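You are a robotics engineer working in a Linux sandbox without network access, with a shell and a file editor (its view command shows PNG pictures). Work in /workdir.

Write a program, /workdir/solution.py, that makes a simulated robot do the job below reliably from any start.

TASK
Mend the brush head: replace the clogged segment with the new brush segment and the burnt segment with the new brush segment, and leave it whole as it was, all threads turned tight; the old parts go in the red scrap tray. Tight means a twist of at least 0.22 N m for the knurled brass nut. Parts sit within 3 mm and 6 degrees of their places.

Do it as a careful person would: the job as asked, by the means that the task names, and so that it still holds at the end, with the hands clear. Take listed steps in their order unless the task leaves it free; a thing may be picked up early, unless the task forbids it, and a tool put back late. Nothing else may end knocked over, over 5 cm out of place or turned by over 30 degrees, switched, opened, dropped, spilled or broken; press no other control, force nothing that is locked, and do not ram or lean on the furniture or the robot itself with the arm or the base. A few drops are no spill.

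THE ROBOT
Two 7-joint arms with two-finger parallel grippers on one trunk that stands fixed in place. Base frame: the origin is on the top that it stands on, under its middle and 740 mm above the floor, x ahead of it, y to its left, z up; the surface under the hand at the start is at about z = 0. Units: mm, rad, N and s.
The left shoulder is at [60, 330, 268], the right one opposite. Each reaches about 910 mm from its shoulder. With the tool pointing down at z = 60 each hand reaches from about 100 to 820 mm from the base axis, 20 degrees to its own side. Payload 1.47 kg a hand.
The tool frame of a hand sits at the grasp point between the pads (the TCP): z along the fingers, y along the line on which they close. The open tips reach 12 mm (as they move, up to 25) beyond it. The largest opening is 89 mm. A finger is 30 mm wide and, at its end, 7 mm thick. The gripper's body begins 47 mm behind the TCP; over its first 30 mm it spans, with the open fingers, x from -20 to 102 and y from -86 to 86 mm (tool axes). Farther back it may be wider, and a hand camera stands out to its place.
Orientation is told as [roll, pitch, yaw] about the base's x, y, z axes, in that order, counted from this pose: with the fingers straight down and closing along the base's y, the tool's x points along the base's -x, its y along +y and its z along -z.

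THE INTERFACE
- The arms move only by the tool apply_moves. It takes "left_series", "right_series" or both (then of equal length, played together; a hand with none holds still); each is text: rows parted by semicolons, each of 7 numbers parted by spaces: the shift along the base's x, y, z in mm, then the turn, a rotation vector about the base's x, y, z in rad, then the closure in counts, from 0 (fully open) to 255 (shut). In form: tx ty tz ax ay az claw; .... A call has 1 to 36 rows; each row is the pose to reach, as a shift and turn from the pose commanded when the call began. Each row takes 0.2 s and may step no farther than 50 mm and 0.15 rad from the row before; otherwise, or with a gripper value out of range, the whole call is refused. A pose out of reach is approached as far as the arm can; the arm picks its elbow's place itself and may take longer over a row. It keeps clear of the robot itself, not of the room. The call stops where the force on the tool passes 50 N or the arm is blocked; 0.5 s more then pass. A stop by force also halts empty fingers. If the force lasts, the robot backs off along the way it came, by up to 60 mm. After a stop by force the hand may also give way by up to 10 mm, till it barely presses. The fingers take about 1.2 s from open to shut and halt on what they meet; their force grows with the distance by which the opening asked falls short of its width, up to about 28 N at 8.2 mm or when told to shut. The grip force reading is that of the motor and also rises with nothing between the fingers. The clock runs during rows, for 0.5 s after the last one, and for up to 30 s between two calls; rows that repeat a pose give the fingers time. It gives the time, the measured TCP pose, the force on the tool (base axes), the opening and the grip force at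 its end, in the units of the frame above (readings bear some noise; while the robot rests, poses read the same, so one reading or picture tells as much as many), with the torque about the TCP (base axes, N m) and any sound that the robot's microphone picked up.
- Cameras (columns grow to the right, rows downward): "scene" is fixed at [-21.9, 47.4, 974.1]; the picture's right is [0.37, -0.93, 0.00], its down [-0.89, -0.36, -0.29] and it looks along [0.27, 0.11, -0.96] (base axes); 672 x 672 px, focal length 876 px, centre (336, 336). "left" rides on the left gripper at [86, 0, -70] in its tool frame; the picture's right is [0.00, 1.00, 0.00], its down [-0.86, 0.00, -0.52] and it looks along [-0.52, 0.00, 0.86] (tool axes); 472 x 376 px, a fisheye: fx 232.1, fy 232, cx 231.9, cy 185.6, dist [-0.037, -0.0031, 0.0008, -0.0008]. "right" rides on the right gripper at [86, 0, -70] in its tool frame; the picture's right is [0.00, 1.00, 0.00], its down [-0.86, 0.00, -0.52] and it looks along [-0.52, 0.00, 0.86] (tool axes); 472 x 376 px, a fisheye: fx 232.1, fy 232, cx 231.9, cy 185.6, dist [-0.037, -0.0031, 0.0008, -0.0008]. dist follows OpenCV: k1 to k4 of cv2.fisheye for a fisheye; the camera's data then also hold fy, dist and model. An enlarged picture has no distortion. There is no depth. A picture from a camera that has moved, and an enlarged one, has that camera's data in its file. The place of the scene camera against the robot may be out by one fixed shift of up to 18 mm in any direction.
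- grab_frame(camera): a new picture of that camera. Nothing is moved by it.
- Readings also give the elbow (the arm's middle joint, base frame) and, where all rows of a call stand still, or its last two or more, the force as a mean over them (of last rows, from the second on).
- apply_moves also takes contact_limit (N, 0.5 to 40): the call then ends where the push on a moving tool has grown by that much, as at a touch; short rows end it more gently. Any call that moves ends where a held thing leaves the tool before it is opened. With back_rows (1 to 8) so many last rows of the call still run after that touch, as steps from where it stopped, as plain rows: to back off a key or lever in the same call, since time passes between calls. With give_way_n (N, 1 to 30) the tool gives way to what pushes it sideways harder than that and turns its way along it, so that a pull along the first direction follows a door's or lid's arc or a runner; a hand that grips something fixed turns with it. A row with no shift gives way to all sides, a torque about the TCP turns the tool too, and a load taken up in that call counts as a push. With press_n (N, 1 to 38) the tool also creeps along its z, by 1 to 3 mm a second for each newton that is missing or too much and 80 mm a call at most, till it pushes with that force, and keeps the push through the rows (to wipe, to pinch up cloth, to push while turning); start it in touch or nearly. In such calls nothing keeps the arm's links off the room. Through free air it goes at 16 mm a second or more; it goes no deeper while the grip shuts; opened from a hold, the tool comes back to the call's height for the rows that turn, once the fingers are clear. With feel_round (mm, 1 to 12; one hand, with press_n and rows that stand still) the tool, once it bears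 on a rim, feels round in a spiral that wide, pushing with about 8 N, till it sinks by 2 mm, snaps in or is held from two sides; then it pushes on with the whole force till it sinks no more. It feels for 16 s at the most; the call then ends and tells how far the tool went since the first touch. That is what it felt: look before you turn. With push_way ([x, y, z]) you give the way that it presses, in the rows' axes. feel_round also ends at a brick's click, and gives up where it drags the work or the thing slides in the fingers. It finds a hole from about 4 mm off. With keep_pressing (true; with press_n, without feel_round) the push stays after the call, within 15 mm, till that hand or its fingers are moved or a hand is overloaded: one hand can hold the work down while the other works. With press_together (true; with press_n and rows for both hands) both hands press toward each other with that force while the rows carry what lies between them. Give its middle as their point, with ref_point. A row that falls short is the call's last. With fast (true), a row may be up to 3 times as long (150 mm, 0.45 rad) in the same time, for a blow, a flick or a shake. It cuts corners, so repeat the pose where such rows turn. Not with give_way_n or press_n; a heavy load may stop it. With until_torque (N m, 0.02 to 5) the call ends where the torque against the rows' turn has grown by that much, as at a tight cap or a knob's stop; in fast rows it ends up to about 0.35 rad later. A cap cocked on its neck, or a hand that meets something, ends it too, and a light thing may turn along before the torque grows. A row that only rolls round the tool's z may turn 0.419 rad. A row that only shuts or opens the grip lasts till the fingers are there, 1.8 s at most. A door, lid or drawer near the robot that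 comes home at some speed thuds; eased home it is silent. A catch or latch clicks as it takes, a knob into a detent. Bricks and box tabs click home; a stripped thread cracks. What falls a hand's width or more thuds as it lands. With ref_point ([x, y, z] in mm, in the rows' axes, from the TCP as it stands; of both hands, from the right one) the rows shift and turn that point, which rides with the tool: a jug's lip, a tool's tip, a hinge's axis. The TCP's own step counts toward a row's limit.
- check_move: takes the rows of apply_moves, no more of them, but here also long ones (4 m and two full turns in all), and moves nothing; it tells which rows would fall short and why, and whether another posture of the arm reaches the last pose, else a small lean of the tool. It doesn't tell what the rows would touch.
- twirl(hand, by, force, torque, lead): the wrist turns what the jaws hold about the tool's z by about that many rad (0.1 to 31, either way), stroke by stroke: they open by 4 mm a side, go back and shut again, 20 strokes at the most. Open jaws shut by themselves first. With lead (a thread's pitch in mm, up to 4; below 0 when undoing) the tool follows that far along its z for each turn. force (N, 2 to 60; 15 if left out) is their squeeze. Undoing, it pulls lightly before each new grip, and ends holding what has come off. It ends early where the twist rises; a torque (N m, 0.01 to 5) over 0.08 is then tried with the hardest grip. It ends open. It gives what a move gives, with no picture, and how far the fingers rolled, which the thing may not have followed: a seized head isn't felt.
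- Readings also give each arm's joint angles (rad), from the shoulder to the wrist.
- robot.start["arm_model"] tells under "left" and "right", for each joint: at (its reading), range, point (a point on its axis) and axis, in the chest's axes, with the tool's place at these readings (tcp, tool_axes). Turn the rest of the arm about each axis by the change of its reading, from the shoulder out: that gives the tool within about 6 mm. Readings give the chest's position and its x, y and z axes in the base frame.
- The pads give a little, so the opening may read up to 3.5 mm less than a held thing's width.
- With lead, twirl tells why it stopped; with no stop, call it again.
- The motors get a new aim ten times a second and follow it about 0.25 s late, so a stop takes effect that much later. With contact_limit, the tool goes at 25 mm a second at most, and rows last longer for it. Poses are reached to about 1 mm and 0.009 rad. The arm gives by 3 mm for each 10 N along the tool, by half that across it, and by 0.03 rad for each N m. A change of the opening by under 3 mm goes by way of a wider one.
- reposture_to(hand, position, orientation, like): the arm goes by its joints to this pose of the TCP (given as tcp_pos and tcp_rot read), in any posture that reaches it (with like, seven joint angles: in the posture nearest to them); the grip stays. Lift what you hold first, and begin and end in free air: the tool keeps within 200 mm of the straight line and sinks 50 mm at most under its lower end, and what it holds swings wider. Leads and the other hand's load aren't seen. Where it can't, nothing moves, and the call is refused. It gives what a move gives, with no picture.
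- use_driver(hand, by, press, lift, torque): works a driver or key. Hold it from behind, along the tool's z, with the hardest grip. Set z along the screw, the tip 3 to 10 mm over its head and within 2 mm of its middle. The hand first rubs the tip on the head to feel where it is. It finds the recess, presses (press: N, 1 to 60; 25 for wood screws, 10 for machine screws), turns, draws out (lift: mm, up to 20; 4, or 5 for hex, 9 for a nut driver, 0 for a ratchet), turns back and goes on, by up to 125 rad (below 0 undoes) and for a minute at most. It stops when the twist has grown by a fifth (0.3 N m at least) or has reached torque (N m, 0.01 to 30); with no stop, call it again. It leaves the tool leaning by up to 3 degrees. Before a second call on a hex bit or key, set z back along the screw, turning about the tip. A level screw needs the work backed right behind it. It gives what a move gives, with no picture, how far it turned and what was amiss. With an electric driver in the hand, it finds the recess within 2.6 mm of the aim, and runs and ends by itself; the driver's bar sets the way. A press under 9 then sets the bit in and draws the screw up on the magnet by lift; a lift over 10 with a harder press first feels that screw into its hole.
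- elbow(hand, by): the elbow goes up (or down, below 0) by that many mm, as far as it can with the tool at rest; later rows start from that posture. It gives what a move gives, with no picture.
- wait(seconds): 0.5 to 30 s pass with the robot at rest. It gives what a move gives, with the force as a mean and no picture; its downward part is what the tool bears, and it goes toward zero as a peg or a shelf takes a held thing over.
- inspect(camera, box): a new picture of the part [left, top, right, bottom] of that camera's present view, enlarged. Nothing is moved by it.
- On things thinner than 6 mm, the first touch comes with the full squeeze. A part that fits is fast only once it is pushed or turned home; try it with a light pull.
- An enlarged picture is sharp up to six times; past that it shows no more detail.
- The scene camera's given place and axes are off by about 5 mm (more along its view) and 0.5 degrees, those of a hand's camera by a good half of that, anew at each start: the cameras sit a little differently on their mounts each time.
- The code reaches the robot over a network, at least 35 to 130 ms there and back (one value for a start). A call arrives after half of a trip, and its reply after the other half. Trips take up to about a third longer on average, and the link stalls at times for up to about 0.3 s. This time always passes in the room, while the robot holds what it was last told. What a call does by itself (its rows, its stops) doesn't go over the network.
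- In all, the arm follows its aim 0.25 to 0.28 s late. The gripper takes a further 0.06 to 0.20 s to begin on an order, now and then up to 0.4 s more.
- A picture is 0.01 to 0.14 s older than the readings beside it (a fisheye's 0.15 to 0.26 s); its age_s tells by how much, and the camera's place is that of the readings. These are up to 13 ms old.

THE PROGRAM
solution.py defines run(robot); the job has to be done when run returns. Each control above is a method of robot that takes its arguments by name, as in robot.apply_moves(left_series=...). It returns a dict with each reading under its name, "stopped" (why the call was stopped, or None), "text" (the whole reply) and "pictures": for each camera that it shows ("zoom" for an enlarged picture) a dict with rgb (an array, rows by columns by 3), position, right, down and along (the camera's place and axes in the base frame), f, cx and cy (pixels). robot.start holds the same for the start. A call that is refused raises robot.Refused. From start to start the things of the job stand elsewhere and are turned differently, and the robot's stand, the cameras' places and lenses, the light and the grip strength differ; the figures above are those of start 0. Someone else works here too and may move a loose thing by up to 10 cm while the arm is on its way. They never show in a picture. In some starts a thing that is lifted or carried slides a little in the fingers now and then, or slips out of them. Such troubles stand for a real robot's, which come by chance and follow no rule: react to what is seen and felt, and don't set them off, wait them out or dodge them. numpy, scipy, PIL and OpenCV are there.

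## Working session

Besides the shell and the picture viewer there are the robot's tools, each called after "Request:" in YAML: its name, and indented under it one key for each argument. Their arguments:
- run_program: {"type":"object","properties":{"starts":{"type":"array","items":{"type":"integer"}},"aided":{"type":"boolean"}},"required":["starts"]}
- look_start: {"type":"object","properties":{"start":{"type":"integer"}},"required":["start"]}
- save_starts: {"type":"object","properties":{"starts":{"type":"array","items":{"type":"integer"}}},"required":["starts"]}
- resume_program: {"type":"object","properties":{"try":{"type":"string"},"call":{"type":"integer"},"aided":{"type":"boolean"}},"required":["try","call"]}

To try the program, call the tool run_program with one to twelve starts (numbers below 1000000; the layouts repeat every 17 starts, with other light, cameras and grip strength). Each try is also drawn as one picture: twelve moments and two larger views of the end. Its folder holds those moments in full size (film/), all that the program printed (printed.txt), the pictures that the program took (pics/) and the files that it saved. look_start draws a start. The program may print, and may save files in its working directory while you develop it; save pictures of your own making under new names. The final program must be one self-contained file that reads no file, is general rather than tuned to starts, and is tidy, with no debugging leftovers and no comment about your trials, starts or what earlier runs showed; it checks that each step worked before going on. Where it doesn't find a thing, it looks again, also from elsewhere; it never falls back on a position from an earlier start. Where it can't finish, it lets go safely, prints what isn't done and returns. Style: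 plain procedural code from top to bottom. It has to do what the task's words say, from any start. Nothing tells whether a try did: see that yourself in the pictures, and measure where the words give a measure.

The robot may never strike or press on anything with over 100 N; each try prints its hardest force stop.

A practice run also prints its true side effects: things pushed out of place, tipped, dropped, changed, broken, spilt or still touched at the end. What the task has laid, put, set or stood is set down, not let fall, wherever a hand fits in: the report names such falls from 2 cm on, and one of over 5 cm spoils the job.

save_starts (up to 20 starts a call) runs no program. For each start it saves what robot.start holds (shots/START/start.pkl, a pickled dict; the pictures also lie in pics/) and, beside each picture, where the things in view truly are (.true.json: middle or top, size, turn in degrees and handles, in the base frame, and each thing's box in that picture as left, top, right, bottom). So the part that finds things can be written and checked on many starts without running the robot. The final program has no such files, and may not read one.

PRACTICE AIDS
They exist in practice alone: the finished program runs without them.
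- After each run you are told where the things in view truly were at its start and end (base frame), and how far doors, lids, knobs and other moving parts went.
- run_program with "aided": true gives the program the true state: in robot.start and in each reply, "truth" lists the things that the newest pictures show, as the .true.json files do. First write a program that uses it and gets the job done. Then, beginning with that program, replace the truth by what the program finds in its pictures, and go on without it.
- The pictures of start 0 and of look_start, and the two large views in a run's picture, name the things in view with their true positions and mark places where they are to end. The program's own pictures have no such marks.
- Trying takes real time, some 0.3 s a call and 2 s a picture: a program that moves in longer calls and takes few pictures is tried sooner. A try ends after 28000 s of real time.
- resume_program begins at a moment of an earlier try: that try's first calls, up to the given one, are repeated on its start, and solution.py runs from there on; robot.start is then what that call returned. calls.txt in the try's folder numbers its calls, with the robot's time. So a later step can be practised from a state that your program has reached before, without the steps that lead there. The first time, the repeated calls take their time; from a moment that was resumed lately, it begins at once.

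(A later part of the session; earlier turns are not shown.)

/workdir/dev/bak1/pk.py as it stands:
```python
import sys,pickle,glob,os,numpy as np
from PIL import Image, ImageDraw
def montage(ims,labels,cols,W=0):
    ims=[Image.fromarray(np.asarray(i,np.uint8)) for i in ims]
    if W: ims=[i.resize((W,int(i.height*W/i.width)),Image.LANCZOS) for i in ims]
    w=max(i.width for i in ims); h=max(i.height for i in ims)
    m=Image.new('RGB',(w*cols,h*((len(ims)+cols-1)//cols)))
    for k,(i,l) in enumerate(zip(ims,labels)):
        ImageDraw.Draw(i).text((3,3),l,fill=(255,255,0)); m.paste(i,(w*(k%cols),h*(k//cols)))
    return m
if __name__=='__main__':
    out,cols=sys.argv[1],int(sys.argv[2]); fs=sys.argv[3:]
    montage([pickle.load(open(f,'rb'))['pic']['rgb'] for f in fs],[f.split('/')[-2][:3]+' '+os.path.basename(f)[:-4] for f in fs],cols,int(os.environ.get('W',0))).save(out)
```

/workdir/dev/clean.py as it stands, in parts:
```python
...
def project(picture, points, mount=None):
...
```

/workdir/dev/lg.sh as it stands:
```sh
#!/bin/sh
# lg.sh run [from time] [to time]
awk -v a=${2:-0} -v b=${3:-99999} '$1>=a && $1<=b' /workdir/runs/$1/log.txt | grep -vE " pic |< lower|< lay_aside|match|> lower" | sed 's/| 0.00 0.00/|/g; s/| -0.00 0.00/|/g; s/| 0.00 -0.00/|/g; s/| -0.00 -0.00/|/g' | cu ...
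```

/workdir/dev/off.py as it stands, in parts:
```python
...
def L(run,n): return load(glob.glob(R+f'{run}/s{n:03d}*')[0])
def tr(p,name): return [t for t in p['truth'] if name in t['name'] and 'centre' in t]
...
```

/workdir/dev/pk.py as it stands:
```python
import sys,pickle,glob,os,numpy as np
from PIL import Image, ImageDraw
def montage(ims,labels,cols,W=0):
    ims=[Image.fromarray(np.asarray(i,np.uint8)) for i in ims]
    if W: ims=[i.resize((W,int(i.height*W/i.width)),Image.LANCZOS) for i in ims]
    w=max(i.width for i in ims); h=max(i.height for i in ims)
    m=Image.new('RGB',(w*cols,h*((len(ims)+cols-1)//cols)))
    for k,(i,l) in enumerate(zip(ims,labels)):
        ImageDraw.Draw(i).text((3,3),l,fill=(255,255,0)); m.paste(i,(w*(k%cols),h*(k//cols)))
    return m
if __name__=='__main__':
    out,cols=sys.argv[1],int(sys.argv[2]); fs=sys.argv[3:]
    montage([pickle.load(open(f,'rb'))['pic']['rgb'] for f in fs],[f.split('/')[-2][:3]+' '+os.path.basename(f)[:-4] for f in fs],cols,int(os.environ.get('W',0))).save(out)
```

Request:
run_program:
  starts: [5001,5004,5005,5011,5015,5016,5017,5018,5019,5020,5021,5022]
  aided: true

```text
start 5001: the program ran to its end; ended at 1195 s after 647 calls; force stops 0; side effects: none; picture: runs/030_start5001/film.png
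truly, at the start (base frame, mm): brush segment middle [199.0, 99.0, 26.0], turned 158.0 degrees; brush segment middle [317.0, 220.0, 72.0], turned -30.0 degrees; brush segment middle [317.0, 280.0, 72.0], turned 30.0 degrees; brush segment middle [265.0, 310.0, 72.0], turned 90.0 degrees; brush segment middle [325.0, 101.0, 26.0], turned 48.0 degrees; brush segment middle [213.0, 220.0, 72.0], turned -150.0 degrees; clamp disc middle [265.0, 250.0, 63.0], turned -90.0 degrees; steel washer middle [265.0, 250.0, 76.0], turned -90.0 degrees; knurled brass nut middle [265.0, 250.0, 88.0], turned -90.0 degrees; clogged segment middle [265.0, 190.0, 72.0], turned -90.0 degrees; burnt segment middle [213.0, 280.0, 72.0], turned 150.0 degrees; red scrap tray top [299.0, 402.0, 4.0], turned 161.0 degrees; leaflet middle [514.0, 250.0, 133.0], turned -90.0 degrees
truly, at the end (base frame, mm): brush segment middle [213.0, 280.0, 72.0], turned 151.0 degrees; brush segment middle [317.0, 220.0, 72.0], turned -30.0 degrees; brush segment middle [317.0, 280.0, 72.0], turned 31.0 degrees; brush segment middle [265.0, 310.0, 72.0], turned 91.0 degrees; brush segment middle [265.0, 190.0, 72.0], turned -89.0 degrees; brush segment middle [213.0, 220.0, 72.0], turned -149.0 degrees; clamp disc middle [265.0, 250.0, 63.0], turned -60.0 degrees; steel washer middle [265.0, 249.0, 76.0], turned -174.0 degrees; knurled brass nut middle [265.0, 250.0, 88.0], turned 80.0 degrees; clogged segment middle [331.0, 389.0, 30.0], turned -111.0 degrees; burnt segment middle [264.0, 416.0, 30.0], turned 159.0 degrees; red scrap tray top [299.0, 402.0, 4.0], turned 161.0 degrees; scrap tray middle [299.0, 402.0, 18.0], turned 161.0 degrees; leaflet middle [514.0, 250.0, 133.0], turned -90.0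 degrees
Looking again, as dev drop.
Looking again, as the washer did not come off the head.
Looking again, as the washer did not come off the head.
Looking again, as dev drop.
Making room, as the hand cannot get at the washer.
Looking again, as dev drop.
The nut is tight, with a twist of 0.36 N m.
sim time 1195

start 5004: the program ran to its end; ended at 813 s after 417 calls; force stops 0; side effects: none; picture: runs/030_start5004/film.png
truly, at the start (base frame, mm): brush segment middle [274.0, -38.0, 26.0], turned -159.0 degrees; brush segment middle [380.0, 2.0, 72.0], turned -75.0 degrees; brush segment middle [422.0, 45.0, 72.0], turned -15.0 degrees; brush segment middle [406.0, 103.0, 72.0], turned 45.0 degrees; brush segment middle [216.0, -95.0, 26.0], turned 103.0 degrees; brush segment middle [306.0, 76.0, 72.0], turned 165.0 degrees; clamp disc middle [364.0, 60.0, 63.0], turned -135.0 degrees; knurled brass nut middle [364.0, 60.0, 88.0], turned -135.0 degrees; clogged segment middle [322.0, 18.0, 72.0], turned -135.0 degrees; burnt segment middle [349.0, 118.0, 72.0], turned 105.0 degrees; red scrap tray top [534.0, 202.0, 4.0], turned -135.0 degrees; leaflet middle [534.0, -127.0, 133.0], turned -135.0 degrees; scrap tray middle [534.0, 202.0, 18.0], turned -135.0 degrees
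truly, at the end (base frame, mm): brush segment middle [322.0, 18.0, 72.0], turned -134.0 degrees; brush segment middle [380.0, 3.0, 72.0], turned -75.0 degrees; brush segment middle [422.0, 45.0, 72.0], turned -14.0 degrees; brush segment middle [406.0, 102.0, 72.0], turned 46.0 degrees; brush segment middle [348.0, 118.0, 72.0], turned 105.0 degrees; brush segment middle [306.0, 75.0, 72.0], turned 166.0 degrees; clamp disc middle [364.0, 60.0, 63.0], turned -105.0 degrees; steel washer middle [365.0, 60.0, 76.0], turned 120.0 degrees; knurled brass nut middle [364.0, 60.0, 88.0], turned -1.0 degrees; clogged segment middle [507.0, 172.0, 30.0], turned -135.0 degrees; burnt segment middle [559.0, 226.0, 30.0], turned -135.0 degrees; red scrap tray top [534.0, 202.0, 4.0], turned -135.0 degrees; leaflet middle [534.0, -127.0, 133.0], turned -135.0 degrees; scrap tray middle [534.0, 202.0, 18.0], turned -135.0 degrees
Looking again, as dev drop.
Making room, as the hand cannot get at the washer.
Looking again, as dev drop.
Looking again, as dev drop.
The nut is tight, with a twist of 0.40 N m.
sim time 813

start 5005: the program ran to its end; ended at 948 s after 511 calls; force stops 0; side effects: none; picture: runs/030_start5005/film.png
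truly, at the start (base frame, mm): brush segment middle [495.0, 65.0, 26.0], turned -17.0 degrees; brush segment middle [380.0, 2.0, 72.0], turned -75.0 degrees; brush segment middle [422.0, 45.0, 72.0], turned -15.0 degrees; brush segment middle [406.0, 103.0, 72.0], turned 45.0 degrees; brush segment middle [215.0, -56.0, 26.0], turned -109.0 degrees; brush segment middle [306.0, 76.0, 72.0], turned 165.0 degrees; clamp disc middle [364.0, 60.0, 63.0], turned -135.0 degrees; steel washer middle [364.0, 60.0, 76.0], turned -135.0 degrees; knurled brass nut middle [364.0, 60.0, 88.0], turned -135.0 degrees; clogged segment middle [322.0, 18.0, 72.0], turned -135.0 degrees; burnt segment middle [349.0, 118.0, 72.0], turned 105.0 degrees; red scrap tray top [534.0, 202.0, 4.0], turned -135.0 degrees; scrap tray middle [534.0, 202.0, 18.0], turned -135.0 degrees; leaflet middle [538.0, -110.0, 133.0], turned -133.0 degrees
truly, at the end (base frame, mm): brush segment middle [349.0, 118.0, 72.0], turned 106.0 degrees; brush segment middle [379.0, 2.0, 72.0], turned -74.0 degrees; brush segment middle [422.0, 45.0, 72.0], turned -14.0 degrees; brush segment middle [406.0, 102.0, 72.0], turned 45.0 degrees; brush segment middle [322.0, 18.0, 72.0], turned -134.0 degrees; brush segment middle [306.0, 75.0, 72.0], turned 166.0 degrees; clamp disc middle [364.0, 60.0, 63.0], turned -56.0 degrees; steel washer middle [364.0, 60.0, 76.0], turned -33.0 degrees; knurled brass nut middle [364.0, 60.0, 88.0], turned -22.0 degrees; clogged segment middle [507.0, 173.0, 30.0], turned -135.0 degrees; burnt segment middle [558.0, 225.0, 30.0], turned -135.0 degrees; red scrap tray top [534.0, 202.0, 4.0], turned -135.0 degrees; leaflet middle [538.0, -110.0, 133.0], turned -133.0 degrees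; scrap tray middle [534.0, 202.0, 18.0], turned -135.0 degrees
Looking again, as dev drop.
Looking again, as dev drop.
Making room, as the hand cannot get at the washer.
Looking again, as dev drop.
The nut is tight, with a twist of 0.35 N m.
sim time 948

start 5011: the program ran to its end; ended at 828 s after 431 calls; force stops 0; side effects: none; picture: runs/030_start5011/film.png
truly, at the start (base frame, mm): brush segment middle [303.0, 198.0, 26.0], turned -162.0 degrees; brush segment middle [415.0, 38.0, 72.0], turned -75.0 degrees; brush segment middle [457.0, 80.0, 72.0], turned -15.0 degrees; brush segment middle [442.0, 138.0, 72.0], turned 45.0 degrees; brush segment middle [283.0, -59.0, 26.0], turned 70.0 degrees; brush segment middle [342.0, 111.0, 72.0], turned 165.0 degrees; clamp disc middle [400.0, 95.0, 63.0], turned -135.0 degrees; steel washer middle [400.0, 95.0, 76.0], turned -135.0 degrees; knurled brass nut middle [400.0, 95.0, 88.0], turned -135.0 degrees; clogged segment middle [357.0, 53.0, 72.0], turned -135.0 degrees; burnt segment middle [384.0, 153.0, 72.0], turned 105.0 degrees; red scrap tray top [504.0, 213.0, 4.0], turned 150.0 degrees; leaflet middle [575.0, -80.0, 133.0], turned -135.0 degrees; scrap tray middle [504.0, 213.0, 18.0], turned 150.0 degrees
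truly, at the end (base frame, mm): brush segment middle [384.0, 153.0, 72.0], turned 105.0 degrees; brush segment middle [415.0, 38.0, 72.0], turned -75.0 degrees; brush segment middle [457.0, 80.0, 72.0], turned -14.0 degrees; brush segment middle [442.0, 138.0, 72.0], turned 46.0 degrees; brush segment middle [357.0, 53.0, 72.0], turned -135.0 degrees; brush segment middle [342.0, 111.0, 72.0], turned 166.0 degrees; clamp disc middle [399.0, 95.0, 63.0], turned -105.0 degrees; steel washer middle [399.0, 96.0, 76.0], turned -9.0 degrees; knurled brass nut middle [400.0, 95.0, 88.0], turned 109.0 degrees; clogged segment middle [537.0, 193.0, 30.0], turned 150.0 degrees; burnt segment middle [475.0, 228.0, 30.0], turned -120.0 degrees; red scrap tray top [504.0, 213.0, 4.0], turned 150.0 degrees; leaflet middle [575.0, -80.0, 133.0], turned -135.0 degrees; scrap tray middle [504.0, 213.0, 18.0], turned 150.0 degrees
Looking again, as dev drop.
Making room, as the hand cannot get at the washer.
Looking again, as dev drop.
Looking again, as dev drop.
The nut is tight, with a twist of 0.39 N m.
sim time 828

start 5015: the program ran to its end; ended at 947 s after 542 calls; force stops 0; side effects: none; picture: runs/030_start5015/film.png
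truly, at the start (base frame, mm): brush segment middle [142.0, 244.0, 26.0], turned -51.0 degrees; brush segment middle [317.0, 220.0, 72.0], turned -30.0 degrees; brush segment middle [317.0, 280.0, 72.0], turned 30.0 degrees; brush segment middle [265.0, 310.0, 72.0], turned 90.0 degrees; brush segment middle [300.0, 116.0, 26.0], turned 34.0 degrees; brush segment middle [213.0, 220.0, 72.0], turned -150.0 degrees; clamp disc middle [265.0, 250.0, 63.0], turned -90.0 degrees; steel washer middle [265.0, 250.0, 76.0], turned -90.0 degrees; knurled brass nut middle [265.0, 250.0, 88.0], turned -90.0 degrees; clogged segment middle [265.0, 190.0, 72.0], turned -90.0 degrees; burnt segment middle [213.0, 280.0, 72.0], turned 150.0 degrees; red scrap tray top [283.0, 413.0, 4.0], turned -107.0 degrees; leaflet middle [498.0, 189.0, 133.0], turned -89.0 degrees; scrap tray middle [283.0, 413.0, 18.0], turned -107.0 degrees; thread paste tin middle [535.0, -220.0, 35.0], turned -95.0 degrees
truly, at the end (base frame, mm): brush segment middle [213.0, 280.0, 72.0], turned 151.0 degrees; brush segment middle [317.0, 220.0, 72.0], turned -30.0 degrees; brush segment middle [317.0, 280.0, 72.0], turned 31.0 degrees; brush segment middle [265.0, 310.0, 72.0], turned 91.0 degrees; brush segment middle [265.0, 190.0, 72.0], turned -89.0 degrees; brush segment middle [213.0, 220.0, 72.0], turned -149.0 degrees; clamp disc middle [265.0, 250.0, 63.0], turned -82.0 degrees; steel washer middle [265.0, 249.0, 76.0], turned -38.0 degrees; knurled brass nut middle [265.0, 250.0, 88.0], turned 164.0 degrees; clogged segment middle [291.0, 458.0, 30.0], turned -105.0 degrees; burnt segment middle [269.0, 387.0, 30.0], turned -108.0 degrees; red scrap tray top [283.0, 413.0, 4.0],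 turned -107.0 degrees; scrap tray middle [283.0, 413.0, 18.0], turned -107.0 degrees; leaflet middle [498.0, 189.0, 133.0], turned -89.0 degrees
Looking again, as dev drop.
Looking again, as dev drop.
Looking again, as dev drop.
Looking again, as dev drop.
The nut is tight, with a twist of 0.34 N m.
sim time 947

start 5016: the program ran to its end; ended at 278 s after 132 calls; force stops 0; side effects: none; picture: runs/030_start5016/film.png
truly, at the start (base frame, mm): brush segment middle [264.0, -57.0, 26.0], turned 119.0 degrees; brush segment middle [450.0, 73.0, 72.0], turned -75.0 degrees; brush segment middle [493.0, 115.0, 72.0], turned -15.0 degrees; brush segment middle [477.0, 173.0, 72.0], turned 45.0 degrees; brush segment middle [185.0, 113.0, 26.0], turned 55.0 degrees; brush segment middle [377.0, 146.0, 72.0], turned 165.0 degrees; clamp disc middle [435.0, 131.0, 63.0], turned -135.0 degrees; steel washer middle [435.0, 131.0, 76.0], turned -135.0 degrees; knurled brass nut middle [435.0, 131.0, 88.0], turned -135.0 degrees; clogged segment middle [393.0, 88.0, 72.0], turned -135.0 degrees; burnt segment middle [419.0, 189.0, 72.0], turned 105.0 degrees; red scrap tray top [548.0, 236.0, 4.0], turned -25.0 degrees; leaflet middle [582.0, -66.0, 133.0], turned -136.0 degrees; scrap tray middle [548.0, 236.0, 18.0], turned -25.0 degrees
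truly, at the end (base frame, mm): brush segment middle [264.0, -57.0, 26.0], turned 119.0 degrees; brush segment middle [450.0, 73.0, 72.0], turned -75.0 degrees; brush segment middle [493.0, 115.0, 72.0], turned -15.0 degrees; brush segment middle [477.0, 173.0, 72.0], turned 45.0 degrees; brush segment middle [185.0, 113.0, 26.0], turned 55.0 degrees; brush segment middle [377.0, 146.0, 72.0], turned 165.0 degrees; clamp disc middle [435.0, 131.0, 63.0], turned -135.0 degrees; steel washer middle [341.0, 112.0, 13.0], turned -82.0 degrees; knurled brass nut middle [363.0, 266.0, 8.0], turned -28.0 degrees; clogged segment middle [393.0, 88.0, 72.0], turned -135.0 degrees; burnt segment middle [419.0, 189.0, 72.0], turned 105.0 degrees; red scrap tray top [548.0, 236.0, 4.0], turned -25.0 degrees; leaflet middle [582.0, -66.0, 133.0], turned -136.0 degrees; scrap tray middle [548.0, 236.0, 18.0], turned -25.0 degrees
Looking again, as dev drop.
Making room, as the washer could not be found and picked up.
Stopped: the washer could not be found and picked up. Not done: take off nut, washer and clamp disc; replace the clogged segment; replace the burnt segment; put disc, washer and nut back and turn the nut tight; put the old segments in the scrap tray.
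sim time 278

start 5017: the program ran to its end; ended at 466 s after 233 calls; force stops 0; side effects: none; picture: runs/030_start5017/film.png
truly, at the start (base frame, mm): brush segment middle [347.0, -187.0, 26.0], turned -130.0 degrees; brush segment middle [450.0, 73.0, 72.0], turned -75.0 degrees; brush segment middle [493.0, 115.0, 72.0], turned -15.0 degrees; brush segment middle [477.0, 173.0, 72.0], turned 45.0 degrees; brush segment middle [296.0, -70.0, 26.0], turned -127.0 degrees; brush segment middle [377.0, 146.0, 72.0], turned 165.0 degrees; clamp disc middle [435.0, 131.0, 63.0], turned -135.0 degrees; steel washer middle [435.0, 131.0, 76.0], turned -135.0 degrees; knurled brass nut middle [435.0, 131.0, 88.0], turned -135.0 degrees; clogged segment middle [393.0, 88.0, 72.0], turned -135.0 degrees; burnt segment middle [419.0, 189.0, 72.0], turned 105.0 degrees; red scrap tray top [517.0, 247.0, 4.0], turned -49.0 degrees; leaflet middle [636.0, 25.0, 133.0], turned -135.0 degrees; scrap tray middle [517.0, 247.0, 18.0], turned -49.0 degrees; thread paste tin middle [293.0, -392.0, 35.0], turned -140.0 degrees
truly, at the end (base frame, mm): brush segment middle [347.0, -187.0, 26.0], turned -130.0 degrees; brush segment middle [450.0, 73.0, 72.0], turned -75.0 degrees; brush segment middle [493.0, 115.0, 72.0], turned -15.0 degrees; brush segment middle [477.0, 173.0, 72.0], turned 45.0 degrees; brush segment middle [296.0, -70.0, 26.0], turned -127.0 degrees; brush segment middle [377.0, 146.0, 72.0], turned 165.0 degrees; clamp disc middle [347.0, 339.0, 9.0], turned -104.0 degrees; knurled brass nut middle [300.0, 59.0, 8.0], turned -148.0 degrees; clogged segment middle [393.0, 88.0, 72.0], turned -135.0 degrees; burnt segment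 middle [419.0, 189.0, 72.0], turned 105.0 degrees; red scrap tray top [517.0, 247.0, 4.0], turned -49.0 degrees; scrap tray middle [517.0, 247.0, 18.0], turned -49.0 degrees; leaflet middle [636.0, 25.0, 133.0], turned -134.0 degrees
Looking again, as the washer slipped out of the fingers.
Making room, as the washer could not be found and picked up.
Making room, as the washer could not be found and picked up.
Stopped: the washer could not be found and picked up. Not done: take off nut, washer and clamp disc; replace the clogged segment; replace the burnt segment; put disc, washer and nut back and turn the nut tight; put the old segments in the scrap tray.
sim time 466

start 5018: the program ran to its end; ended at 931 s after 515 calls; force stops 0; side effects: none; picture: runs/030_start5018/film.png
truly, at the start (base frame, mm): brush segment middle [199.0, 99.0, 26.0], turned 158.0 degrees; brush segment middle [317.0, 220.0, 72.0], turned -30.0 degrees; brush segment middle [317.0, 280.0, 72.0], turned 30.0 degrees; brush segment middle [265.0, 310.0, 72.0], turned 90.0 degrees; brush segment middle [325.0, 101.0, 26.0], turned 48.0 degrees; brush segment middle [213.0, 220.0, 72.0], turned -150.0 degrees; clamp disc middle [265.0, 250.0, 63.0], turned -90.0 degrees; steel washer middle [265.0, 250.0, 76.0], turned -90.0 degrees; knurled brass nut middle [265.0, 250.0, 88.0], turned -90.0 degrees; clogged segment middle [265.0, 190.0, 72.0], turned -90.0 degrees; burnt segment middle [213.0, 280.0, 72.0], turned 150.0 degrees; red scrap tray top [299.0, 402.0, 4.0], turned 161.0 degrees; leaflet middle [514.0, 250.0, 133.0], turned -90.0 degrees; scrap tray middle [299.0, 402.0, 18.0], turned 161.0 degrees; dust mask box middle [535.0, 730.0, 35.0],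 turned -84.0 degrees
truly, at the end (base frame, mm): brush segment middle [213.0, 280.0, 72.0], turned 151.0 degrees; brush segment middle [317.0, 220.0, 72.0], turned -30.0 degrees; brush segment middle [317.0, 280.0, 72.0], turned 31.0 degrees; brush segment middle [265.0, 310.0, 72.0], turned 91.0 degrees; brush segment middle [265.0, 190.0, 72.0], turned -89.0 degrees; brush segment middle [213.0, 220.0, 72.0], turned -149.0 degrees; clamp disc middle [265.0, 250.0, 63.0], turned -82.0 degrees; steel washer middle [265.0, 250.0, 76.0], turned -52.0 degrees; knurled brass nut middle [265.0, 250.0, 88.0], turned 85.0 degrees; clogged segment middle [338.0, 383.0, 30.0], turned 159.0 degrees; burnt segment middle [271.0, 410.0, 30.0], turned -111.0 degrees; red scrap tray top [299.0, 402.0, 4.0], turned 161.0 degrees; scrap tray middle [299.0, 402.0, 18.0], turned 161.0 degrees; leaflet middle [514.0, 250.0, 133.0], turned -90.0 degrees
Looking again, as dev drop.
Making room, as the hand cannot get at the washer.
Looking again, as dev drop.
Looking again, as dev drop.
The nut is tight, with a twist of 0.35 N m.
sim time 931

start 5019: the program ran to its end; ended at 873 s after 442 calls; force stops 0; side effects: none; picture: runs/030_start5019/film.png
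truly, at the start (base frame, mm): brush segment middle [269.0, 170.0, 26.0], turned -28.0 degrees; brush segment middle [415.0, 38.0, 72.0], turned -75.0 degrees; brush segment middle [457.0, 80.0, 72.0], turned -15.0 degrees; brush segment middle [442.0, 138.0, 72.0], turned 45.0 degrees; brush segment middle [289.0, -157.0, 26.0], turned 42.0 degrees; brush segment middle [342.0, 111.0, 72.0], turned 165.0 degrees; clamp disc middle [400.0, 95.0, 63.0], turned -135.0 degrees; knurled brass nut middle [400.0, 95.0, 88.0], turned -135.0 degrees; clogged segment middle [357.0, 53.0, 72.0], turned -135.0 degrees; burnt segment middle [384.0, 153.0, 72.0], turned 105.0 degrees; red scrap tray top [569.0, 237.0, 4.0], turned -135.0 degrees; leaflet middle [555.0, -61.0, 133.0], turned -131.0 degrees; scrap tray middle [569.0, 237.0, 18.0], turned -135.0 degrees
truly, at the end (base frame, mm): brush segment middle [357.0, 53.0, 72.0], turned -134.0 degrees; brush segment middle [415.0, 38.0, 72.0], turned -74.0 degrees; brush segment middle [457.0, 80.0, 72.0], turned -14.0 degrees; brush segment middle [442.0, 138.0, 72.0], turned 45.0 degrees; brush segment middle [384.0, 153.0, 72.0], turned 106.0 degrees; brush segment middle [342.0, 111.0, 72.0], turned 166.0 degrees; clamp disc middle [399.0, 96.0, 63.0], turned -98.0 degrees; steel washer middle [400.0, 96.0, 76.0], turned -98.0 degrees; knurled brass nut middle [400.0, 95.0, 88.0], turned -26.0 degrees; clogged segment middle [541.0, 210.0, 30.0], turned -135.0 degrees; burnt segment middle [594.0, 263.0, 30.0], turned -135.0 degrees; red scrap tray top [569.0, 237.0, 4.0], turned -135.0 degrees; leaflet middle [555.0, -61.0, 133.0], turned -131.0 degrees; scrap tray middle [569.0, 237.0, 18.0], turned -135.0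 degrees
Looking again, as dev drop.
Looking again, as the washer could not be gripped in its seat.
Making room, as the hand cannot get at the washer.
Looking again, as dev drop.
The nut is tight, with a twist of 0.33 N m.
sim time 873

start 5020: the program ran to its end; ended at 873 s after 455 calls; force stops 0; side effects: none; picture: runs/030_start5020/film.png
truly, at the start (base frame, mm): brush segment middle [385.0, -21.0, 26.0], turned 2.0 degrees; brush segment middle [450.0, 73.0, 72.0], turned -75.0 degrees; brush segment middle [493.0, 115.0, 72.0], turned -15.0 degrees; brush segment middle [477.0, 173.0, 72.0], turned 45.0 degrees; brush segment middle [229.0, -139.0, 26.0], turned -12.0 degrees; brush segment middle [377.0, 146.0, 72.0], turned 165.0 degrees; clamp disc middle [435.0, 131.0, 63.0], turned -135.0 degrees; knurled brass nut middle [435.0, 131.0, 88.0], turned -135.0 degrees; clogged segment middle [393.0, 88.0, 72.0], turned -135.0 degrees; burnt segment middle [419.0, 189.0, 72.0], turned 105.0 degrees; red scrap tray top [605.0, 272.0, 4.0], turned -135.0 degrees; leaflet middle [536.0, -95.0, 133.0], turned -132.0 degrees; scrap tray middle [605.0, 272.0, 18.0], turned -135.0 degrees
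truly, at the end (base frame, mm): brush segment middle [393.0, 88.0, 72.0], turned -135.0 degrees; brush segment middle [450.0, 73.0, 72.0], turned -74.0 degrees; brush segment middle [493.0, 116.0, 72.0], turned -14.0 degrees; brush segment middle [477.0, 173.0, 72.0], turned 45.0 degrees; brush segment middle [419.0, 189.0, 72.0], turned 106.0 degrees; brush segment middle [377.0, 146.0, 72.0], turned 166.0 degrees; clamp disc middle [435.0, 130.0, 63.0], turned -98.0 degrees; steel washer middle [435.0, 131.0, 76.0], turned -115.0 degrees; knurled brass nut middle [435.0, 131.0, 88.0], turned -23.0 degrees; clogged segment middle [576.0, 243.0, 30.0], turned -135.0 degrees; burnt segment middle [627.0, 295.0, 30.0], turned -135.0 degrees; red scrap tray top [605.0, 272.0, 4.0], turned -135.0 degrees; leaflet middle [536.0, -95.0, 133.0], turned -132.0 degrees; scrap tray middle [605.0, 272.0, 18.0], turned -135.0 degrees
Looking again, as dev drop.
Looking again, as dev drop.
Looking again, as the washer slipped out of the fingers.
Looking again, as the good segment slipped out of the fingers.
The nut is tight, with a twist of 0.33 N m.
sim time 873

start 5021: the program ran to its end; ended at 863 s after 441 calls; force stops 0; side effects: none; picture: runs/030_start5021/film.png
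truly, at the start (base frame, mm): brush segment middle [274.0, -38.0, 26.0], turned -159.0 degrees; brush segment middle [380.0, 2.0, 72.0], turned -75.0 degrees; brush segment middle [422.0, 45.0, 72.0], turned -15.0 degrees; brush segment middle [406.0, 103.0, 72.0], turned 45.0 degrees; brush segment middle [216.0, -95.0, 26.0], turned 103.0 degrees; brush segment middle [306.0, 76.0, 72.0], turned 165.0 degrees; clamp disc middle [364.0, 60.0, 63.0], turned -135.0 degrees; steel washer middle [364.0, 60.0, 76.0], turned -135.0 degrees; knurled brass nut middle [364.0, 60.0, 88.0], turned -135.0 degrees; clogged segment middle [322.0, 18.0, 72.0], turned -135.0 degrees; burnt segment middle [349.0, 118.0, 72.0], turned 105.0 degrees; red scrap tray top [534.0, 202.0, 4.0], turned -135.0 degrees; leaflet middle [534.0, -127.0, 133.0], turned -135.0 degrees; scrap tray middle [534.0, 202.0, 18.0], turned -135.0 degrees
truly, at the end (base frame, mm): brush segment middle [322.0, 18.0, 72.0], turned -135.0 degrees; brush segment middle [380.0, 2.0, 72.0], turned -74.0 degrees; brush segment middle [422.0, 45.0, 72.0], turned -14.0 degrees; brush segment middle [406.0, 102.0, 72.0], turned 46.0 degrees; brush segment middle [349.0, 118.0, 72.0], turned 106.0 degrees; brush segment middle [307.0, 75.0, 72.0], turned 165.0 degrees; clamp disc middle [364.0, 60.0, 63.0], turned -112.0 degrees; steel washer middle [364.0, 61.0, 76.0], turned 30.0 degrees; knurled brass nut middle [364.0, 60.0, 88.0], turned 4.0 degrees; clogged segment middle [505.0, 174.0, 30.0], turned -135.0 degrees; burnt segment middle [558.0, 226.0, 30.0], turned -135.0 degrees; red scrap tray top [534.0, 202.0, 4.0], turned -135.0 degrees; leaflet middle [534.0, -127.0, 133.0], turned -135.0 degrees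; scrap tray middle [534.0, 202.0, 18.0], turned -135.0 degrees
Looking again, as dev drop.
Looking again, as the good segment slipped out of the fingers.
Looking again, as dev drop.
The nut is tight, with a twist of 0.24 N m.
sim time 863

start 5022: the program ran to its end; ended at 2146 s after 1132 calls; force stops 0; side effects: none; picture: runs/030_start5022/film.png
truly, at the start (base frame, mm): brush segment middle [495.0, 65.0, 26.0], turned -17.0 degrees; brush segment middle [380.0, 2.0, 72.0], turned -75.0 degrees; brush segment middle [422.0, 45.0, 72.0], turned -15.0 degrees; brush segment middle [406.0, 103.0, 72.0], turned 45.0 degrees; brush segment middle [215.0, -56.0, 26.0], turned -109.0 degrees; brush segment middle [306.0, 76.0, 72.0], turned 165.0 degrees; clamp disc middle [364.0, 60.0, 63.0], turned -135.0 degrees; knurled brass nut middle [364.0, 60.0, 88.0], turned -135.0 degrees; clogged segment middle [322.0, 18.0, 72.0], turned -135.0 degrees; burnt segment middle [349.0, 118.0, 72.0], turned 105.0 degrees; red scrap tray top [534.0, 202.0, 4.0], turned -135.0 degrees; leaflet middle [538.0, -110.0, 133.0], turned -133.0 degrees; scrap tray middle [534.0, 202.0, 18.0], turned -135.0 degrees
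truly, at the end (base frame, mm): brush segment middle [349.0, 118.0, 72.0], turned 105.0 degrees; brush segment middle [380.0, 2.0, 72.0], turned -75.0 degrees; brush segment middle [422.0, 45.0, 72.0], turned -15.0 degrees; brush segment middle [406.0, 102.0, 72.0], turned 45.0 degrees; brush segment middle [322.0, 18.0, 72.0], turned -135.0 degrees; brush segment middle [306.0, 75.0, 72.0], turned 165.0 degrees; clamp disc middle [364.0, 60.0, 63.0], turned -98.0 degrees; steel washer middle [364.0, 60.0, 76.0], turned 84.0 degrees; knurled brass nut middle [364.0, 60.0, 88.0], turned -18.0 degrees; clogged segment middle [506.0, 173.0, 30.0], turned -135.0 degrees; burnt segment middle [557.0, 226.0, 30.0], turned -135.0 degrees; red scrap tray top [534.0, 202.0, 4.0], turned -135.0 degrees; leaflet middle [538.0, -110.0, 133.0], turned -133.0 degrees; scrap tray middle [534.0, 202.0, 18.0], turned -135.0 degrees
Looking again, as dev drop.
Making room, as the hand cannot get at the washer.
Looking again, as dev drop.
Looking again, as dev drop.
Looking again, as the brass nut slipped out of the fingers.
Looking again, as the brass nut slipped out of the fingers.
Looking again, as the brass nut slipped out of the fingers.
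Making room, as the hand cannot get at the brass nut.
Looking again, as the brass nut slipped out of the fingers.
Looking again, as the washer slipped out of the fingers.
Stopped: the nut is not between the fingers. Not done: put disc, washer and nut back and turn the nut tight; put the old segments in the scrap tray.
sim time 2146
```

```bash
cd /workdir; W=140 dev/lg.sh 030_start5022 800 2200 | grep -v "> [a-z]\|< \|fit_edges\|go_to_best\|! [cs]" | cut -c1-150 | head -90
```

```text
  800  close_on brass nut True op 33.10 [262.0 99.9 26.5 | -0.40] wrist -2.69
  813    feel 1.00 4.00 41 -> True z 37.70 F [-0.7, -0.2, 0.7] op 33.00
  817    let_go brass nut bench [267.7 -60.3 0.0 | 1.05]
  822  locate brass nut True [260.2 -68.4 0.0 | 0.00] TRUE-err [-1.8, -2.4] z8.0 dyaw 37.0
  828  locate brass nut True [260.4 -68.1 0.0 | 0.00] TRUE-err [-1.6, -2.1] z8.0 dyaw 37.0
  832  feel 26.50 5.00 8 -> False z 27.10 F [0.1, -0.5, 0.7] op 46.30
  836  close_on brass nut True op 32.70 [260.7 -68.4 26.0 | 1.18] wrist -0.86
  858  feel 114.33 4.00 -> False z 115.20 F [-0.5, 0.1, 1.1] op 32.70
  864  turn_nut -5.00 -> None z 87.81 tq 0.04 F [-0.5, 1.2, 6.5] wrist -2.51
  866  feel 117.55 6.00 -> False z 117.20 F [-0.6, 0.4, -1.3] op 32.70
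  895  feel 114.17 4.00 -> False z 113.70 F [-0.3, -1.3, -0.4] op 32.70
  895  REPLY apply_moves {'press_n': 10, 'feel_round': 4} stopped= stopped in row 3 (left hand): it sank and bears again, or is held from tw
  905  feel_round [362.9 63.2 108.3 | 0.01 -0.01 -1.37]
  906  feel 114.17 4.00 -> False z 112.80 F [3.1, -1.2, -1.3] op 32.70
  912  turn_nut -5.00 -> None z 87.81 tq 0.01 F [1.1, 0.0, 8.3] wrist -2.50
  913  feel 116.83 6.00 -> False z 117.00 F [0.4, -0.4, -0.3] op 32.70
  942  feel 117.49 4.00 -> False z 117.80 F [-0.8, 0.3, -0.8] op 32.70
  942  REPLY apply_moves {'press_n': 10, 'feel_round': 4} stopped= stopped in row 3 (left hand): it sank and bears again, or is held from tw
  952  feel_round [362.8 62.8 111.0 | 0.02 0.00 -1.38]
  954  feel 117.49 4.00 -> False z 118.20 F [0.1, 1.0, -0.3] op 32.70
  960  turn_nut -5.00 -> None z 87.81 tq 0.04 F [0.7, 1.1, 8.0] wrist -2.51
  961  feel 120.35 6.00 -> False z 120.00 F [0.3, 0.1, -1.0] op 32.70
  975    feel 8.49 4.00 41 -> True z 28.70 F [-0.6, 0.7, 0.7] op 32.70
  979    let_go brass nut bench [267.7 -60.3 0.0 | 0.00]
  984  locate brass nut True [265.5 -63.8 0.0 | 0.00] 
  988  feel 26.50 5.00 8 -> False z 27.30 F [-0.3, -0.2, -0.4] op 45.40
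  993  close_on brass nut True op 32.50 [265.4 -64.5 26.0 | 1.18] wrist -0.87
 1020  feel 114.19 4.00 -> True z 115.20 F [0.0, -0.3, -0.8] op 32.50
 1027  turn_nut -5.00 -> None z 87.81 tq -0.02 F [-0.8, -0.4, 7.6] wrist -2.51
 1028  feel 118.48 6.00 -> False z 116.70 F [-0.3, 0.9, -0.5] op 32.50
 1053  feel 114.40 4.00 -> True z 115.70 F [-0.9, 1.1, 0.1] op 32.50
 1053  REPLY apply_moves {'press_n': 10, 'feel_round': 4} stopped= stopped in row 3 (left hand): it sank and bears again, or is held from tw
 1057  feel_round [362.9 63.8 107.7 | 0.00 -0.01 -1.37]
 1058  feel 114.40 4.00 -> False z 114.50 F [0.0, 0.3, -1.5] op 32.50
 1065  turn_nut -5.00 -> None z 87.81 tq 0.05 F [0.0, 0.2, 7.4] wrist -2.51
 1066  feel 117.45 6.00 -> False z 117.40 F [0.0, -0.3, -1.1] op 32.50
 1089  feel 120.86 4.00 -> False z 121.40 F [1.3, -1.3, -0.3] op 32.50
 1089  REPLY apply_moves {'press_n': 10, 'feel_round': 4} stopped= stopped in row 3 (left hand): it sank and bears again, or is held from tw
 1098  feel_round [363.7 63.4 114.0 | -0.00 0.01 -1.37]
 1099  feel 120.86 4.00 -> False z 121.40 F [-1.1, 0.0, -0.3] op 32.50
 1105  turn_nut -5.00 -> None z 87.81 tq -0.01 F [1.1, 1.4, 8.4] wrist -2.51
 1106  feel 123.58 6.00 -> False z 124.00 F [0.2, 0.0, -1.3] op 32.50
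 1118    feel 11.86 4.00 41 -> True z 32.30 F [0.0, 0.0, -0.7] op 32.50
 1123    let_go brass nut bench [267.7 -60.3 0.0 | -0.52]
 1129  locate brass nut True [267.1 -63.1 0.0 | 0.00] TRUE-err [-0.9, -2.1] z8.0 dyaw 67.0
 1134  feel 26.50 5.00 8 -> False z 27.20 F [0.2, 0.1, -0.1] op 45.10
 1137  close_on brass nut True op 33.00 [266.7 -62.8 26.2 | 1.18] wrist -0.88
 1137   REPLY apply_moves {} stopped= stopped in row 11 (left hand): the held thing left the tool; the commanded pose is now the measured on
 1171   find_on_head brass nut None ((knurled brass nut, (269.00, -65.00, 8.00)))
 1175   locate brass nut True [268.1 -65.3 0.0 | 0.00] TRUE-err [-0.9, -0.3] z8.0 dyaw 67.0
 1180  locate brass nut True [266.6 -67.0 0.0 | 0.00] TRUE-err [-2.4, -2.0] z8.0 dyaw 67.0
 1185  feel 26.50 5.00 8 -> False z 25.80 F [0.5, 1.3, 0.6] op 46.10
 1188  close_on brass nut True op 34.00 [266.8 -67.0 25.7 | 0.39] wrist -1.66
 1218  feel 113.30 4.00 -> False z 114.00 F [1.2, 1.5, -0.5] op 34.00
 1224  turn_nut -5.00 -> None z 87.81 tq 0.03 F [-1.6, -1.2, 7.3] wrist -2.50
 1225  feel 116.18 6.00 -> False z 115.50 F [1.0, 0.0, -1.6] op 34.00
 1251  feel 113.34 4.00 -> False z 113.80 F [0.2, 0.4, -1.6] op 34.00
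 1251  REPLY apply_moves {'press_n': 10, 'feel_round': 4} stopped= stopped in row 3 (left hand): it sank and bears again, or is held from tw
 1259  feel_round [362.7 63.2 107.2 | 0.01 -0.00 -1.37]
 1260  feel 113.34 4.00 -> False z 113.20 F [0.0, 0.7, -0.4] op 34.00
 1266  turn_nut -5.00 -> None z 87.81 tq 0.02 F [-0.8, 3.8, 10.3] wrist -2.51
 1268  feel 116.31 6.00 -> False z 115.90 F [0.8, -0.1, -1.1] op 34.00
 1297  feel 113.23 4.00 -> False z 114.10 F [-0.3, -0.5, -0.3] op 34.00
 1297  REPLY apply_moves {'press_n': 10, 'feel_round': 4} stopped= stopped in row 3 (left hand): it sank and bears again, or is held from tw
 1301  feel_round [363.8 62.9 106.3 | 0.00 -0.01 -1.37]
 1302  feel 113.23 4.00 -> False z 113.80 F [-0.2, 0.1, -0.9] op 34.00
 1308  turn_nut -5.00 -> None z 87.81 tq 0.01 F [1.1, -1.0, 4.6] wrist -2.51
 1309  feel 116.20 6.00 -> False z 114.80 F [0.3, -0.4, -0.9] op 34.00
 1322    feel 4.23 4.00 41 -> True z 25.10 F [0.0, 0.3, -0.5] op 33.60
 1327    let_go brass nut bench [267.7 -60.3 0.0 | 0.52]
 1333  locate brass nut True [266.4 -61.8 0.0 | 0.00] TRUE-err [-1.6, -2.8] z8.0 dyaw 32.0
 1338  feel 26.50 5.00 8 -> False z 25.70 F [-0.2, -0.6, -0.1] op 45.80
 1339  close_on brass nut True op 33.70 [266.7 -61.8 25.5 | 1.18] wrist -0.88
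 1366  feel 113.93 4.00 -> True z 115.10 F [-0.2, -0.5, -0.9] op 33.70
 1373  turn_nut -5.00 -> None z 87.81 tq 0.01 F [-0.6, -0.1, 6.9] wrist -2.51
 1374  feel 117.86 6.00 -> False z 118.20 F [-0.2, 0.5, 0.0] op 33.10
 1404  feel 114.22 4.00 -> False z 115.00 F [0.0, 0.6, -0.8] op 33.10
 1404  REPLY apply_moves {'press_n': 10, 'feel_round': 4} stopped= stopped in row 3 (left hand): it sank and bears again, or is held from tw
 1412  feel_round [362.9 62.6 107.6 | 0.01 -0.00 -1.37]
 1413  feel 114.22 4.00 -> False z 114.50 F [0.3, -0.4, -0.8] op 33.00
 1419  turn_nut -5.00 -> None z 87.81 tq 0.01 F [1.8, -0.6, 6.5] wrist -2.50
 1421  feel 117.07 6.00 -> False z 116.80 F [0.0, -0.8, -1.2] op 33.00
 1450  feel 113.36 4.00 -> True z 114.60 F [-0.4, 0.9, 0.5] op 33.00
 1450  REPLY apply_moves {'press_n': 10, 'feel_round': 4} stopped= stopped in row 3 (left hand): it sank and bears again, or is held from tw
 1455  feel_round [363.9 62.7 106.6 | 0.00 -0.01 -1.37]
 1456  feel 113.36 4.00 -> False z 113.00 F [-0.1, 0.2, -1.3] op 33.00
 1462  turn_nut -5.00 -> None z 87.81 tq -0.03 F [-1.1, 0.2, 7.0] wrist -2.51
 1463  feel 116.15 6.00 -> False z 115.50 F [0.7, 0.6, -1.5] op 33.00
 1477    feel 4.36 4.00 41 -> True z 28.80 F [0.2, 0.5, 0.1] op 33.00
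 1481    let_go brass nut bench [267.7 -60.3 0.0 | 0.00]
```

```bash
cd /workdir; W=140 dev/lg.sh 030_start5021 815 870 | head -30; echo; W=150 dev/lg.sh 030_start5016 195 280 | grep -v "> [a-z]\|< \|fit_edges" | head; echo;  W=150 dev/lg.sh 030_start5017 155 330 | grep -v "> [a-z]\|< \|fit_edges" | head -30
```

```text
  817  turn_nut -5.00 -> None z 80.64 tq -0.03 F [-0.2, 0.1, -0.1] wrist -2.50
  824  close_on brass nut True op 34.00 [364.2 60.4 106.1 | -1.36] wrist 2.50
  827  turn_nut -5.00 -> stopped in row 11 (left hand): the torque grew by the amount asked; the commande z 79.94 tq -0.14 F [-0.7, -0.2, 0.
  833  twist 0.23 wrist -0.94 (33.00)
  840  close_on brass nut True op 33.20 [364.2 60.1 106.0 | -2.86] wrist 1.01
  853  twist 0.24 wrist -0.78 (3.00)
  857  let_go brass nut head [363.9 60.6 80.0 | 0.00]
  857 < tighten_nut 0.24
  857 > sits brass nut
  860  fit_edges redness [363.9 60.6 80.0 | 0.00] -> [363.9 60.6 80.2 | 0.00] agree 0.60 
  860 < sits True
  860 > stand_back

  205   find_on_head washer None ((steel washer, (341.00, 112.00, 13.00)))
  210   go_to_best 24 -> [355.7 2.1 170.0 | 0.55] wrist -1.8 span 442
  210   locate washer False [355.7 2.1 0.0 | 0.00] TRUE-err [14.7, -109.9] z13.0 dyaw 82.0
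  220   go_to_best 8 -> [415.3 38.8 260.0 | 3.69] wrist 1.2 span 459
  224   go_to_best 24 -> [534.3 165.6 170.0 | 3.69] wrist 0.9 span 502
  224   locate washer False [355.7 2.1 0.0 | 0.00] TRUE-err [14.7, -109.9] z13.0 dyaw 82.0
  228   go_to_best 8 -> [371.9 70.2 380.0 | 4.48] wrist 2.0 span 406
  234   go_to_best 8 -> [423.8 -14.2 380.0 | 9.19] wrist 0.5 span 501
  239   go_to_best 24 -> [537.1 163.1 170.0 | 2.91] wrist 0.1 span 505
  239   locate washer False [355.7 2.1 0.0 | 0.00] TRUE-err [14.7, -109.9] z13.0 dyaw 82.0

  156   let_go brass nut bench [299.2 59.2 0.0 | 2.62]
  159  go_to_best 80 -> [435.2 131.2 97.9 | 2.75] wrist 0.1 span 425
  164  feel 98.40 5.00 8 -> False z 98.60 F [0.2, -1.3, -0.1] op 37.90
  170  close_on washer True op 25.90 [435.2 131.1 98.2 | 0.01 -0.00 2.75] wrist 0.10
  172  REPLY apply_moves {} stopped= stopped in row 17 (left hand): the held thing left the tool; the commanded pose is now the measured one | heard: 
  177  ! go_to_best Dropped the washer slipped out of the fingers
  177 ! lay_aside Dropped the washer slipped out of the fingers
  206   find_on_head washer None ((steel washer, (486.00, 77.00, 4.00)))
  211   go_to_best 24 -> [355.6 4.3 170.0 | 0.55] wrist -1.8 span 440
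  211   locate washer False [355.6 4.3 0.0 | 0.00] TRUE-err [-130.4, -72.7] z4.0 dyaw 13.0
  222   go_to_best 8 -> [415.2 41.1 260.0 | 3.69] wrist 1.2 span 458
  225   go_to_best 8 -> [371.8 72.4 380.0 | 4.48] wrist 2.0 span 404
  231   go_to_best 8 -> [423.7 -11.9 380.0 | 9.19] wrist 0.5 span 499
  241   go_to_best 24 -> [355.6 4.3 170.0 | 2.46] wrist -1.5 span 446
  241   locate washer False [355.6 4.3 0.0 | 0.00] TRUE-err [-130.4, -72.7] z4.0 dyaw 13.0
  244   go_to_best 8 -> [425.2 11.4 260.0 | 3.24] wrist -0.6 span 500
  247   go_to_best 24 -> [501.0 71.1 170.0 | 3.24] wrist -0.6 span 596
  247   locate washer False [355.6 4.3 0.0 | 0.00] TRUE-err [-130.4, -72.7] z4.0 dyaw 13.0
  249   go_to_best 24 -> [539.9 59.1 170.0 | 3.24] wrist -0.6 span 618
  249   locate washer False [355.6 4.3 0.0 | 0.00] TRUE-err [-130.4, -72.7] z4.0 dyaw 13.0
  251   go_to_best 24 -> [507.3 81.3 170.0 | 3.24] wrist -0.6 span 608
  251   locate washer False [355.6 4.3 0.0 | 0.00] TRUE-err [-130.4, -72.7] z4.0 dyaw 13.0
  255   go_to_best 8 -> [425.2 11.4 380.0 | 3.24] wrist -0.7 span 500
  261   go_to_best 8 -> [362.7 -65.3 380.0 | 7.96] wrist -2.2 span 402
  265   go_to_best 24 -> [524.0 25.3 170.0 | 1.67] wrist -2.1 span 584
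  265   locate washer False [355.6 4.3 0.0 | 0.00] TRUE-err [-130.4, -72.7] z4.0 dyaw 13.0
  280   go_to_best 24 -> [355.6 4.3 170.0 | 1.08] wrist -1.2 span 440
  280   locate washer False [355.6 4.3 0.0 | 0.00] TRUE-err [-130.4, -72.7] z4.0 dyaw 13.0
  290   go_to_best 8 -> [388.4 66.1 260.0 | 4.22] wrist 1.8 span 421
  293   go_to_best 8 -> [388.4 66.1 380.0 | 4.22] wrist 1.8 span 421
```

```bash
cd /workdir; W=130 dev/lg.sh 030_start5022 1950 2200 | grep -v "> [a-z]\|< \|go_to_best\|! [cs]" | tail -24;  grep -n " pic " runs/030_start5022/log.txt | awk '$2>=640' | head -22 | tr '\n' ' '; W=130 dev/lg.sh 030_start5022 690 800 | grep -v "> [a-z]\|< \|go_to_best\|! [cs]" | tail -14
```

```text
 1985  fit_edges brightness [280.5 -66.6 0.0 | 0.00] -> [280.2 -67.1 0.0 | 0.00] agree 1.00 
 1985  locate washer True [280.2 -67.1 0.0 | 0.00] 
 1990  feel 26.40 5.00 8 -> False z 26.20 F [-0.2, -0.1, -0.5] op 40.80
 1991  close_on washer True op 27.90 [280.0 -66.8 26.2 | 1.57] wrist -0.51
 2012  feel 93.90 5.00 -> True z 98.20 F [0.9, 0.9, 0.8] op 27.90
 2016  let_go washer head [363.7 59.7 72.0 | 0.00]
 2019   fit_edges brightness [363.7 59.7 72.0 | 0.00] -> [363.7 59.7 71.2 | 0.00] agree 0.79 
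 2028  fit_edges redness [226.4 -13.8 0.0 | 0.00] -> [227.0 -14.3 0.0 | 0.00] agree 0.48 
 2028  locate brass nut True [227.0 -14.3 0.0 | 0.00] 
 2033  feel 26.50 5.00 8 -> False z 26.70 F [0.6, 0.1, 0.0] op 46.00
 2039  close_on brass nut True op 33.10 [227.3 -14.1 25.6 | 1.18] wrist -0.84
 2056   fit_edges redness [363.6 60.5 111.0 | -2.55] -> [363.3 58.1 107.1 | -2.55] agree 0.41 
 2066  feel 113.88 4.00 -> False z 114.10 F [-0.7, 0.2, -1.3] op 33.10
 2072  turn_nut -5.00 -> None z 87.81 tq -0.01 F [-2.3, -3.8, -0.8] wrist -2.51
 2073  feel 116.59 6.00 -> False z 117.40 F [0.3, 0.1, -0.2] op 33.10
 2092   fit_edges redness [363.8 59.6 107.4 | -2.55] -> [363.8 60.3 107.6 | -2.55] agree 0.41 
 2103  feel 113.66 4.00 -> False z 113.60 F [0.3, -0.4, -0.1] op 33.10
 2103  REPLY apply_moves {'press_n': 10, 'feel_round': 4} stopped= None | the left tool went since the first touch: [-0.7, 0.7, -0
 2121  feel_round [363.1 62.3 105.0 | 0.01 0.00 -1.38]
 2122  feel 113.66 4.00 -> True z 105.10 F [3.2, -2.2, -0.5] op 33.10
 2128  turn_nut -5.00 -> None z 87.81 tq 0.01 F [0.4, -7.0, 1.2] wrist -2.51
 2130  feel 108.13 6.00 -> True z 105.10 F [1.6, -1.7, -1.4] op 33.10
 2140  close_on brass nut False op 46.20 [364.6 58.7 118.0 | 0.00 0.01 -1.37] wrist 2.50
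 2140 ! tighten_nut Trouble the nut is not between the fingers
260:  648  pic 37 check_segments 263:  654  pic 38 pick_from_bench 271:  669   pic 39 centre_over_stud 280:  698   pic 40 sits 286:  705  pic 41 pick_from_bench 298:  733   pic 42 sits 304:  742  pic 43 pick_from_bench 317:  767   pic 44 look_on_head 318:  774   pic 45 look_on_head 319:  781   pic 46 look_on_head 324:  785   pic 47 look_closely 330:  792  pic 48 pick_from_bench 347:  822  pic 49 pick_from_bench 352:  828  pic 50 pick_from_bench 360:  853   pic 51 centre_over_stud 367:  884   pic 52 centre_over_stud 377:  932   pic 53 centre_over_stud 396:  984  pic 54 pick_from_bench 404: 1010   pic 55 centre_over_stud 411: 1047   pic 56 centre_over_stud 421: 1085   pic 57 centre_over_stud 440: 1129  pic 58 pick_from_bench   729  let_go washer head [363.7 59.7 72.0 | 0.00]
  733   fit_edges brightness [363.7 59.7 72.0 | 0.00] -> [363.7 59.7 72.0 | 0.00] agree 0.92 
  742  fit_edges redness [339.7 212.2 0.0 | 0.00] -> [339.5 212.4 0.0 | 0.00] agree 1.00 
  742  locate brass nut True [339.5 212.4 0.0 | 0.00] TRUE-err [-0.5, 0.4] z8.0 dyaw 16.0
  747  feel 26.50 5.00 8 -> False z 26.70 F [-0.4, -0.6, -0.1] op 45.70
  755  close_on brass nut True op 34.10 [339.3 212.5 25.7 | -2.36] wrist 1.18
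  755   REPLY apply_moves {} stopped= stopped in row 12 (left hand): the held thing left the tool; the commanded pose is now the m
  781   find_on_head brass nut None ((knurled brass nut, (271.00, 97.00, 8.00)))
  785   fit_edges redness [269.8 98.6 0.0 | 0.00] -> [269.6 98.5 0.0 | 0.00] agree 0.97 
  785   locate brass nut True [269.6 98.5 0.0 | 0.00] TRUE-err [-1.4, 1.5] z8.0 dyaw 100.0
  792  fit_edges redness [267.2 97.3 0.0 | 0.00] -> [267.6 97.1 0.0 | 0.00] agree 0.89 
  792  locate brass nut True [267.6 97.1 0.0 | 0.00] TRUE-err [-3.4, 0.1] z8.0 dyaw 100.0
  797  feel 26.50 5.00 8 -> False z 26.00 F [0.2, 0.4, -0.6] op 45.90
  800  close_on brass nut True op 33.10 [262.0 99.9 26.5 | -0.40] wrist -2.69
```

```bash
cd /workdir; cat > dev/t.py <<'E'
exec(open('/workdir/dev/off.py').read())
ims=[];labs=[]
for n in (43,48,49,50,51,54):
    p=L('030_start5022',n); T=tr(p,'nut'); c=np.array(T[0]['centre'],float) if T else np.r_[265,-64,8]
    x,y=project(p,c).astype(int); h=70 if n!=51 else 200
    ims.append(cv2.resize(p['rgb'][max(0,y-h):y+h,max(0,x-h):x+h],(300,300),interpolation=cv2.INTER_CUBIC)); labs.append(str(n))
for run,n in (('030_start5016',9),('030_start5016',11),('030_start5017',10),('030_start5017',15),('030_start5017',16),('030_start5017',17)):
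    p=L(run,n); T=tr(p,'washer'); c=np.array(T[0]['centre'],float) if T else np.r_[486,77,4]
    im=p['rgb'].copy(); x,y=project(p,c).astype(int); cv2.circle(im,(x,y),25,(255,0,255),1); h=100
    ims.append(cv2.resize(im[max(0,y-h):y+h,max(0,x-h):x+h],(300,300),interpolation=cv2.INTER_CUBIC)); labs.append(run[-4:]+' '+p['file'].split('/')[-1])
montage(ims,labs,4).save('/workdir/pics/a.png')
E
python3 dev/t.py
```

```text
(no output)
```

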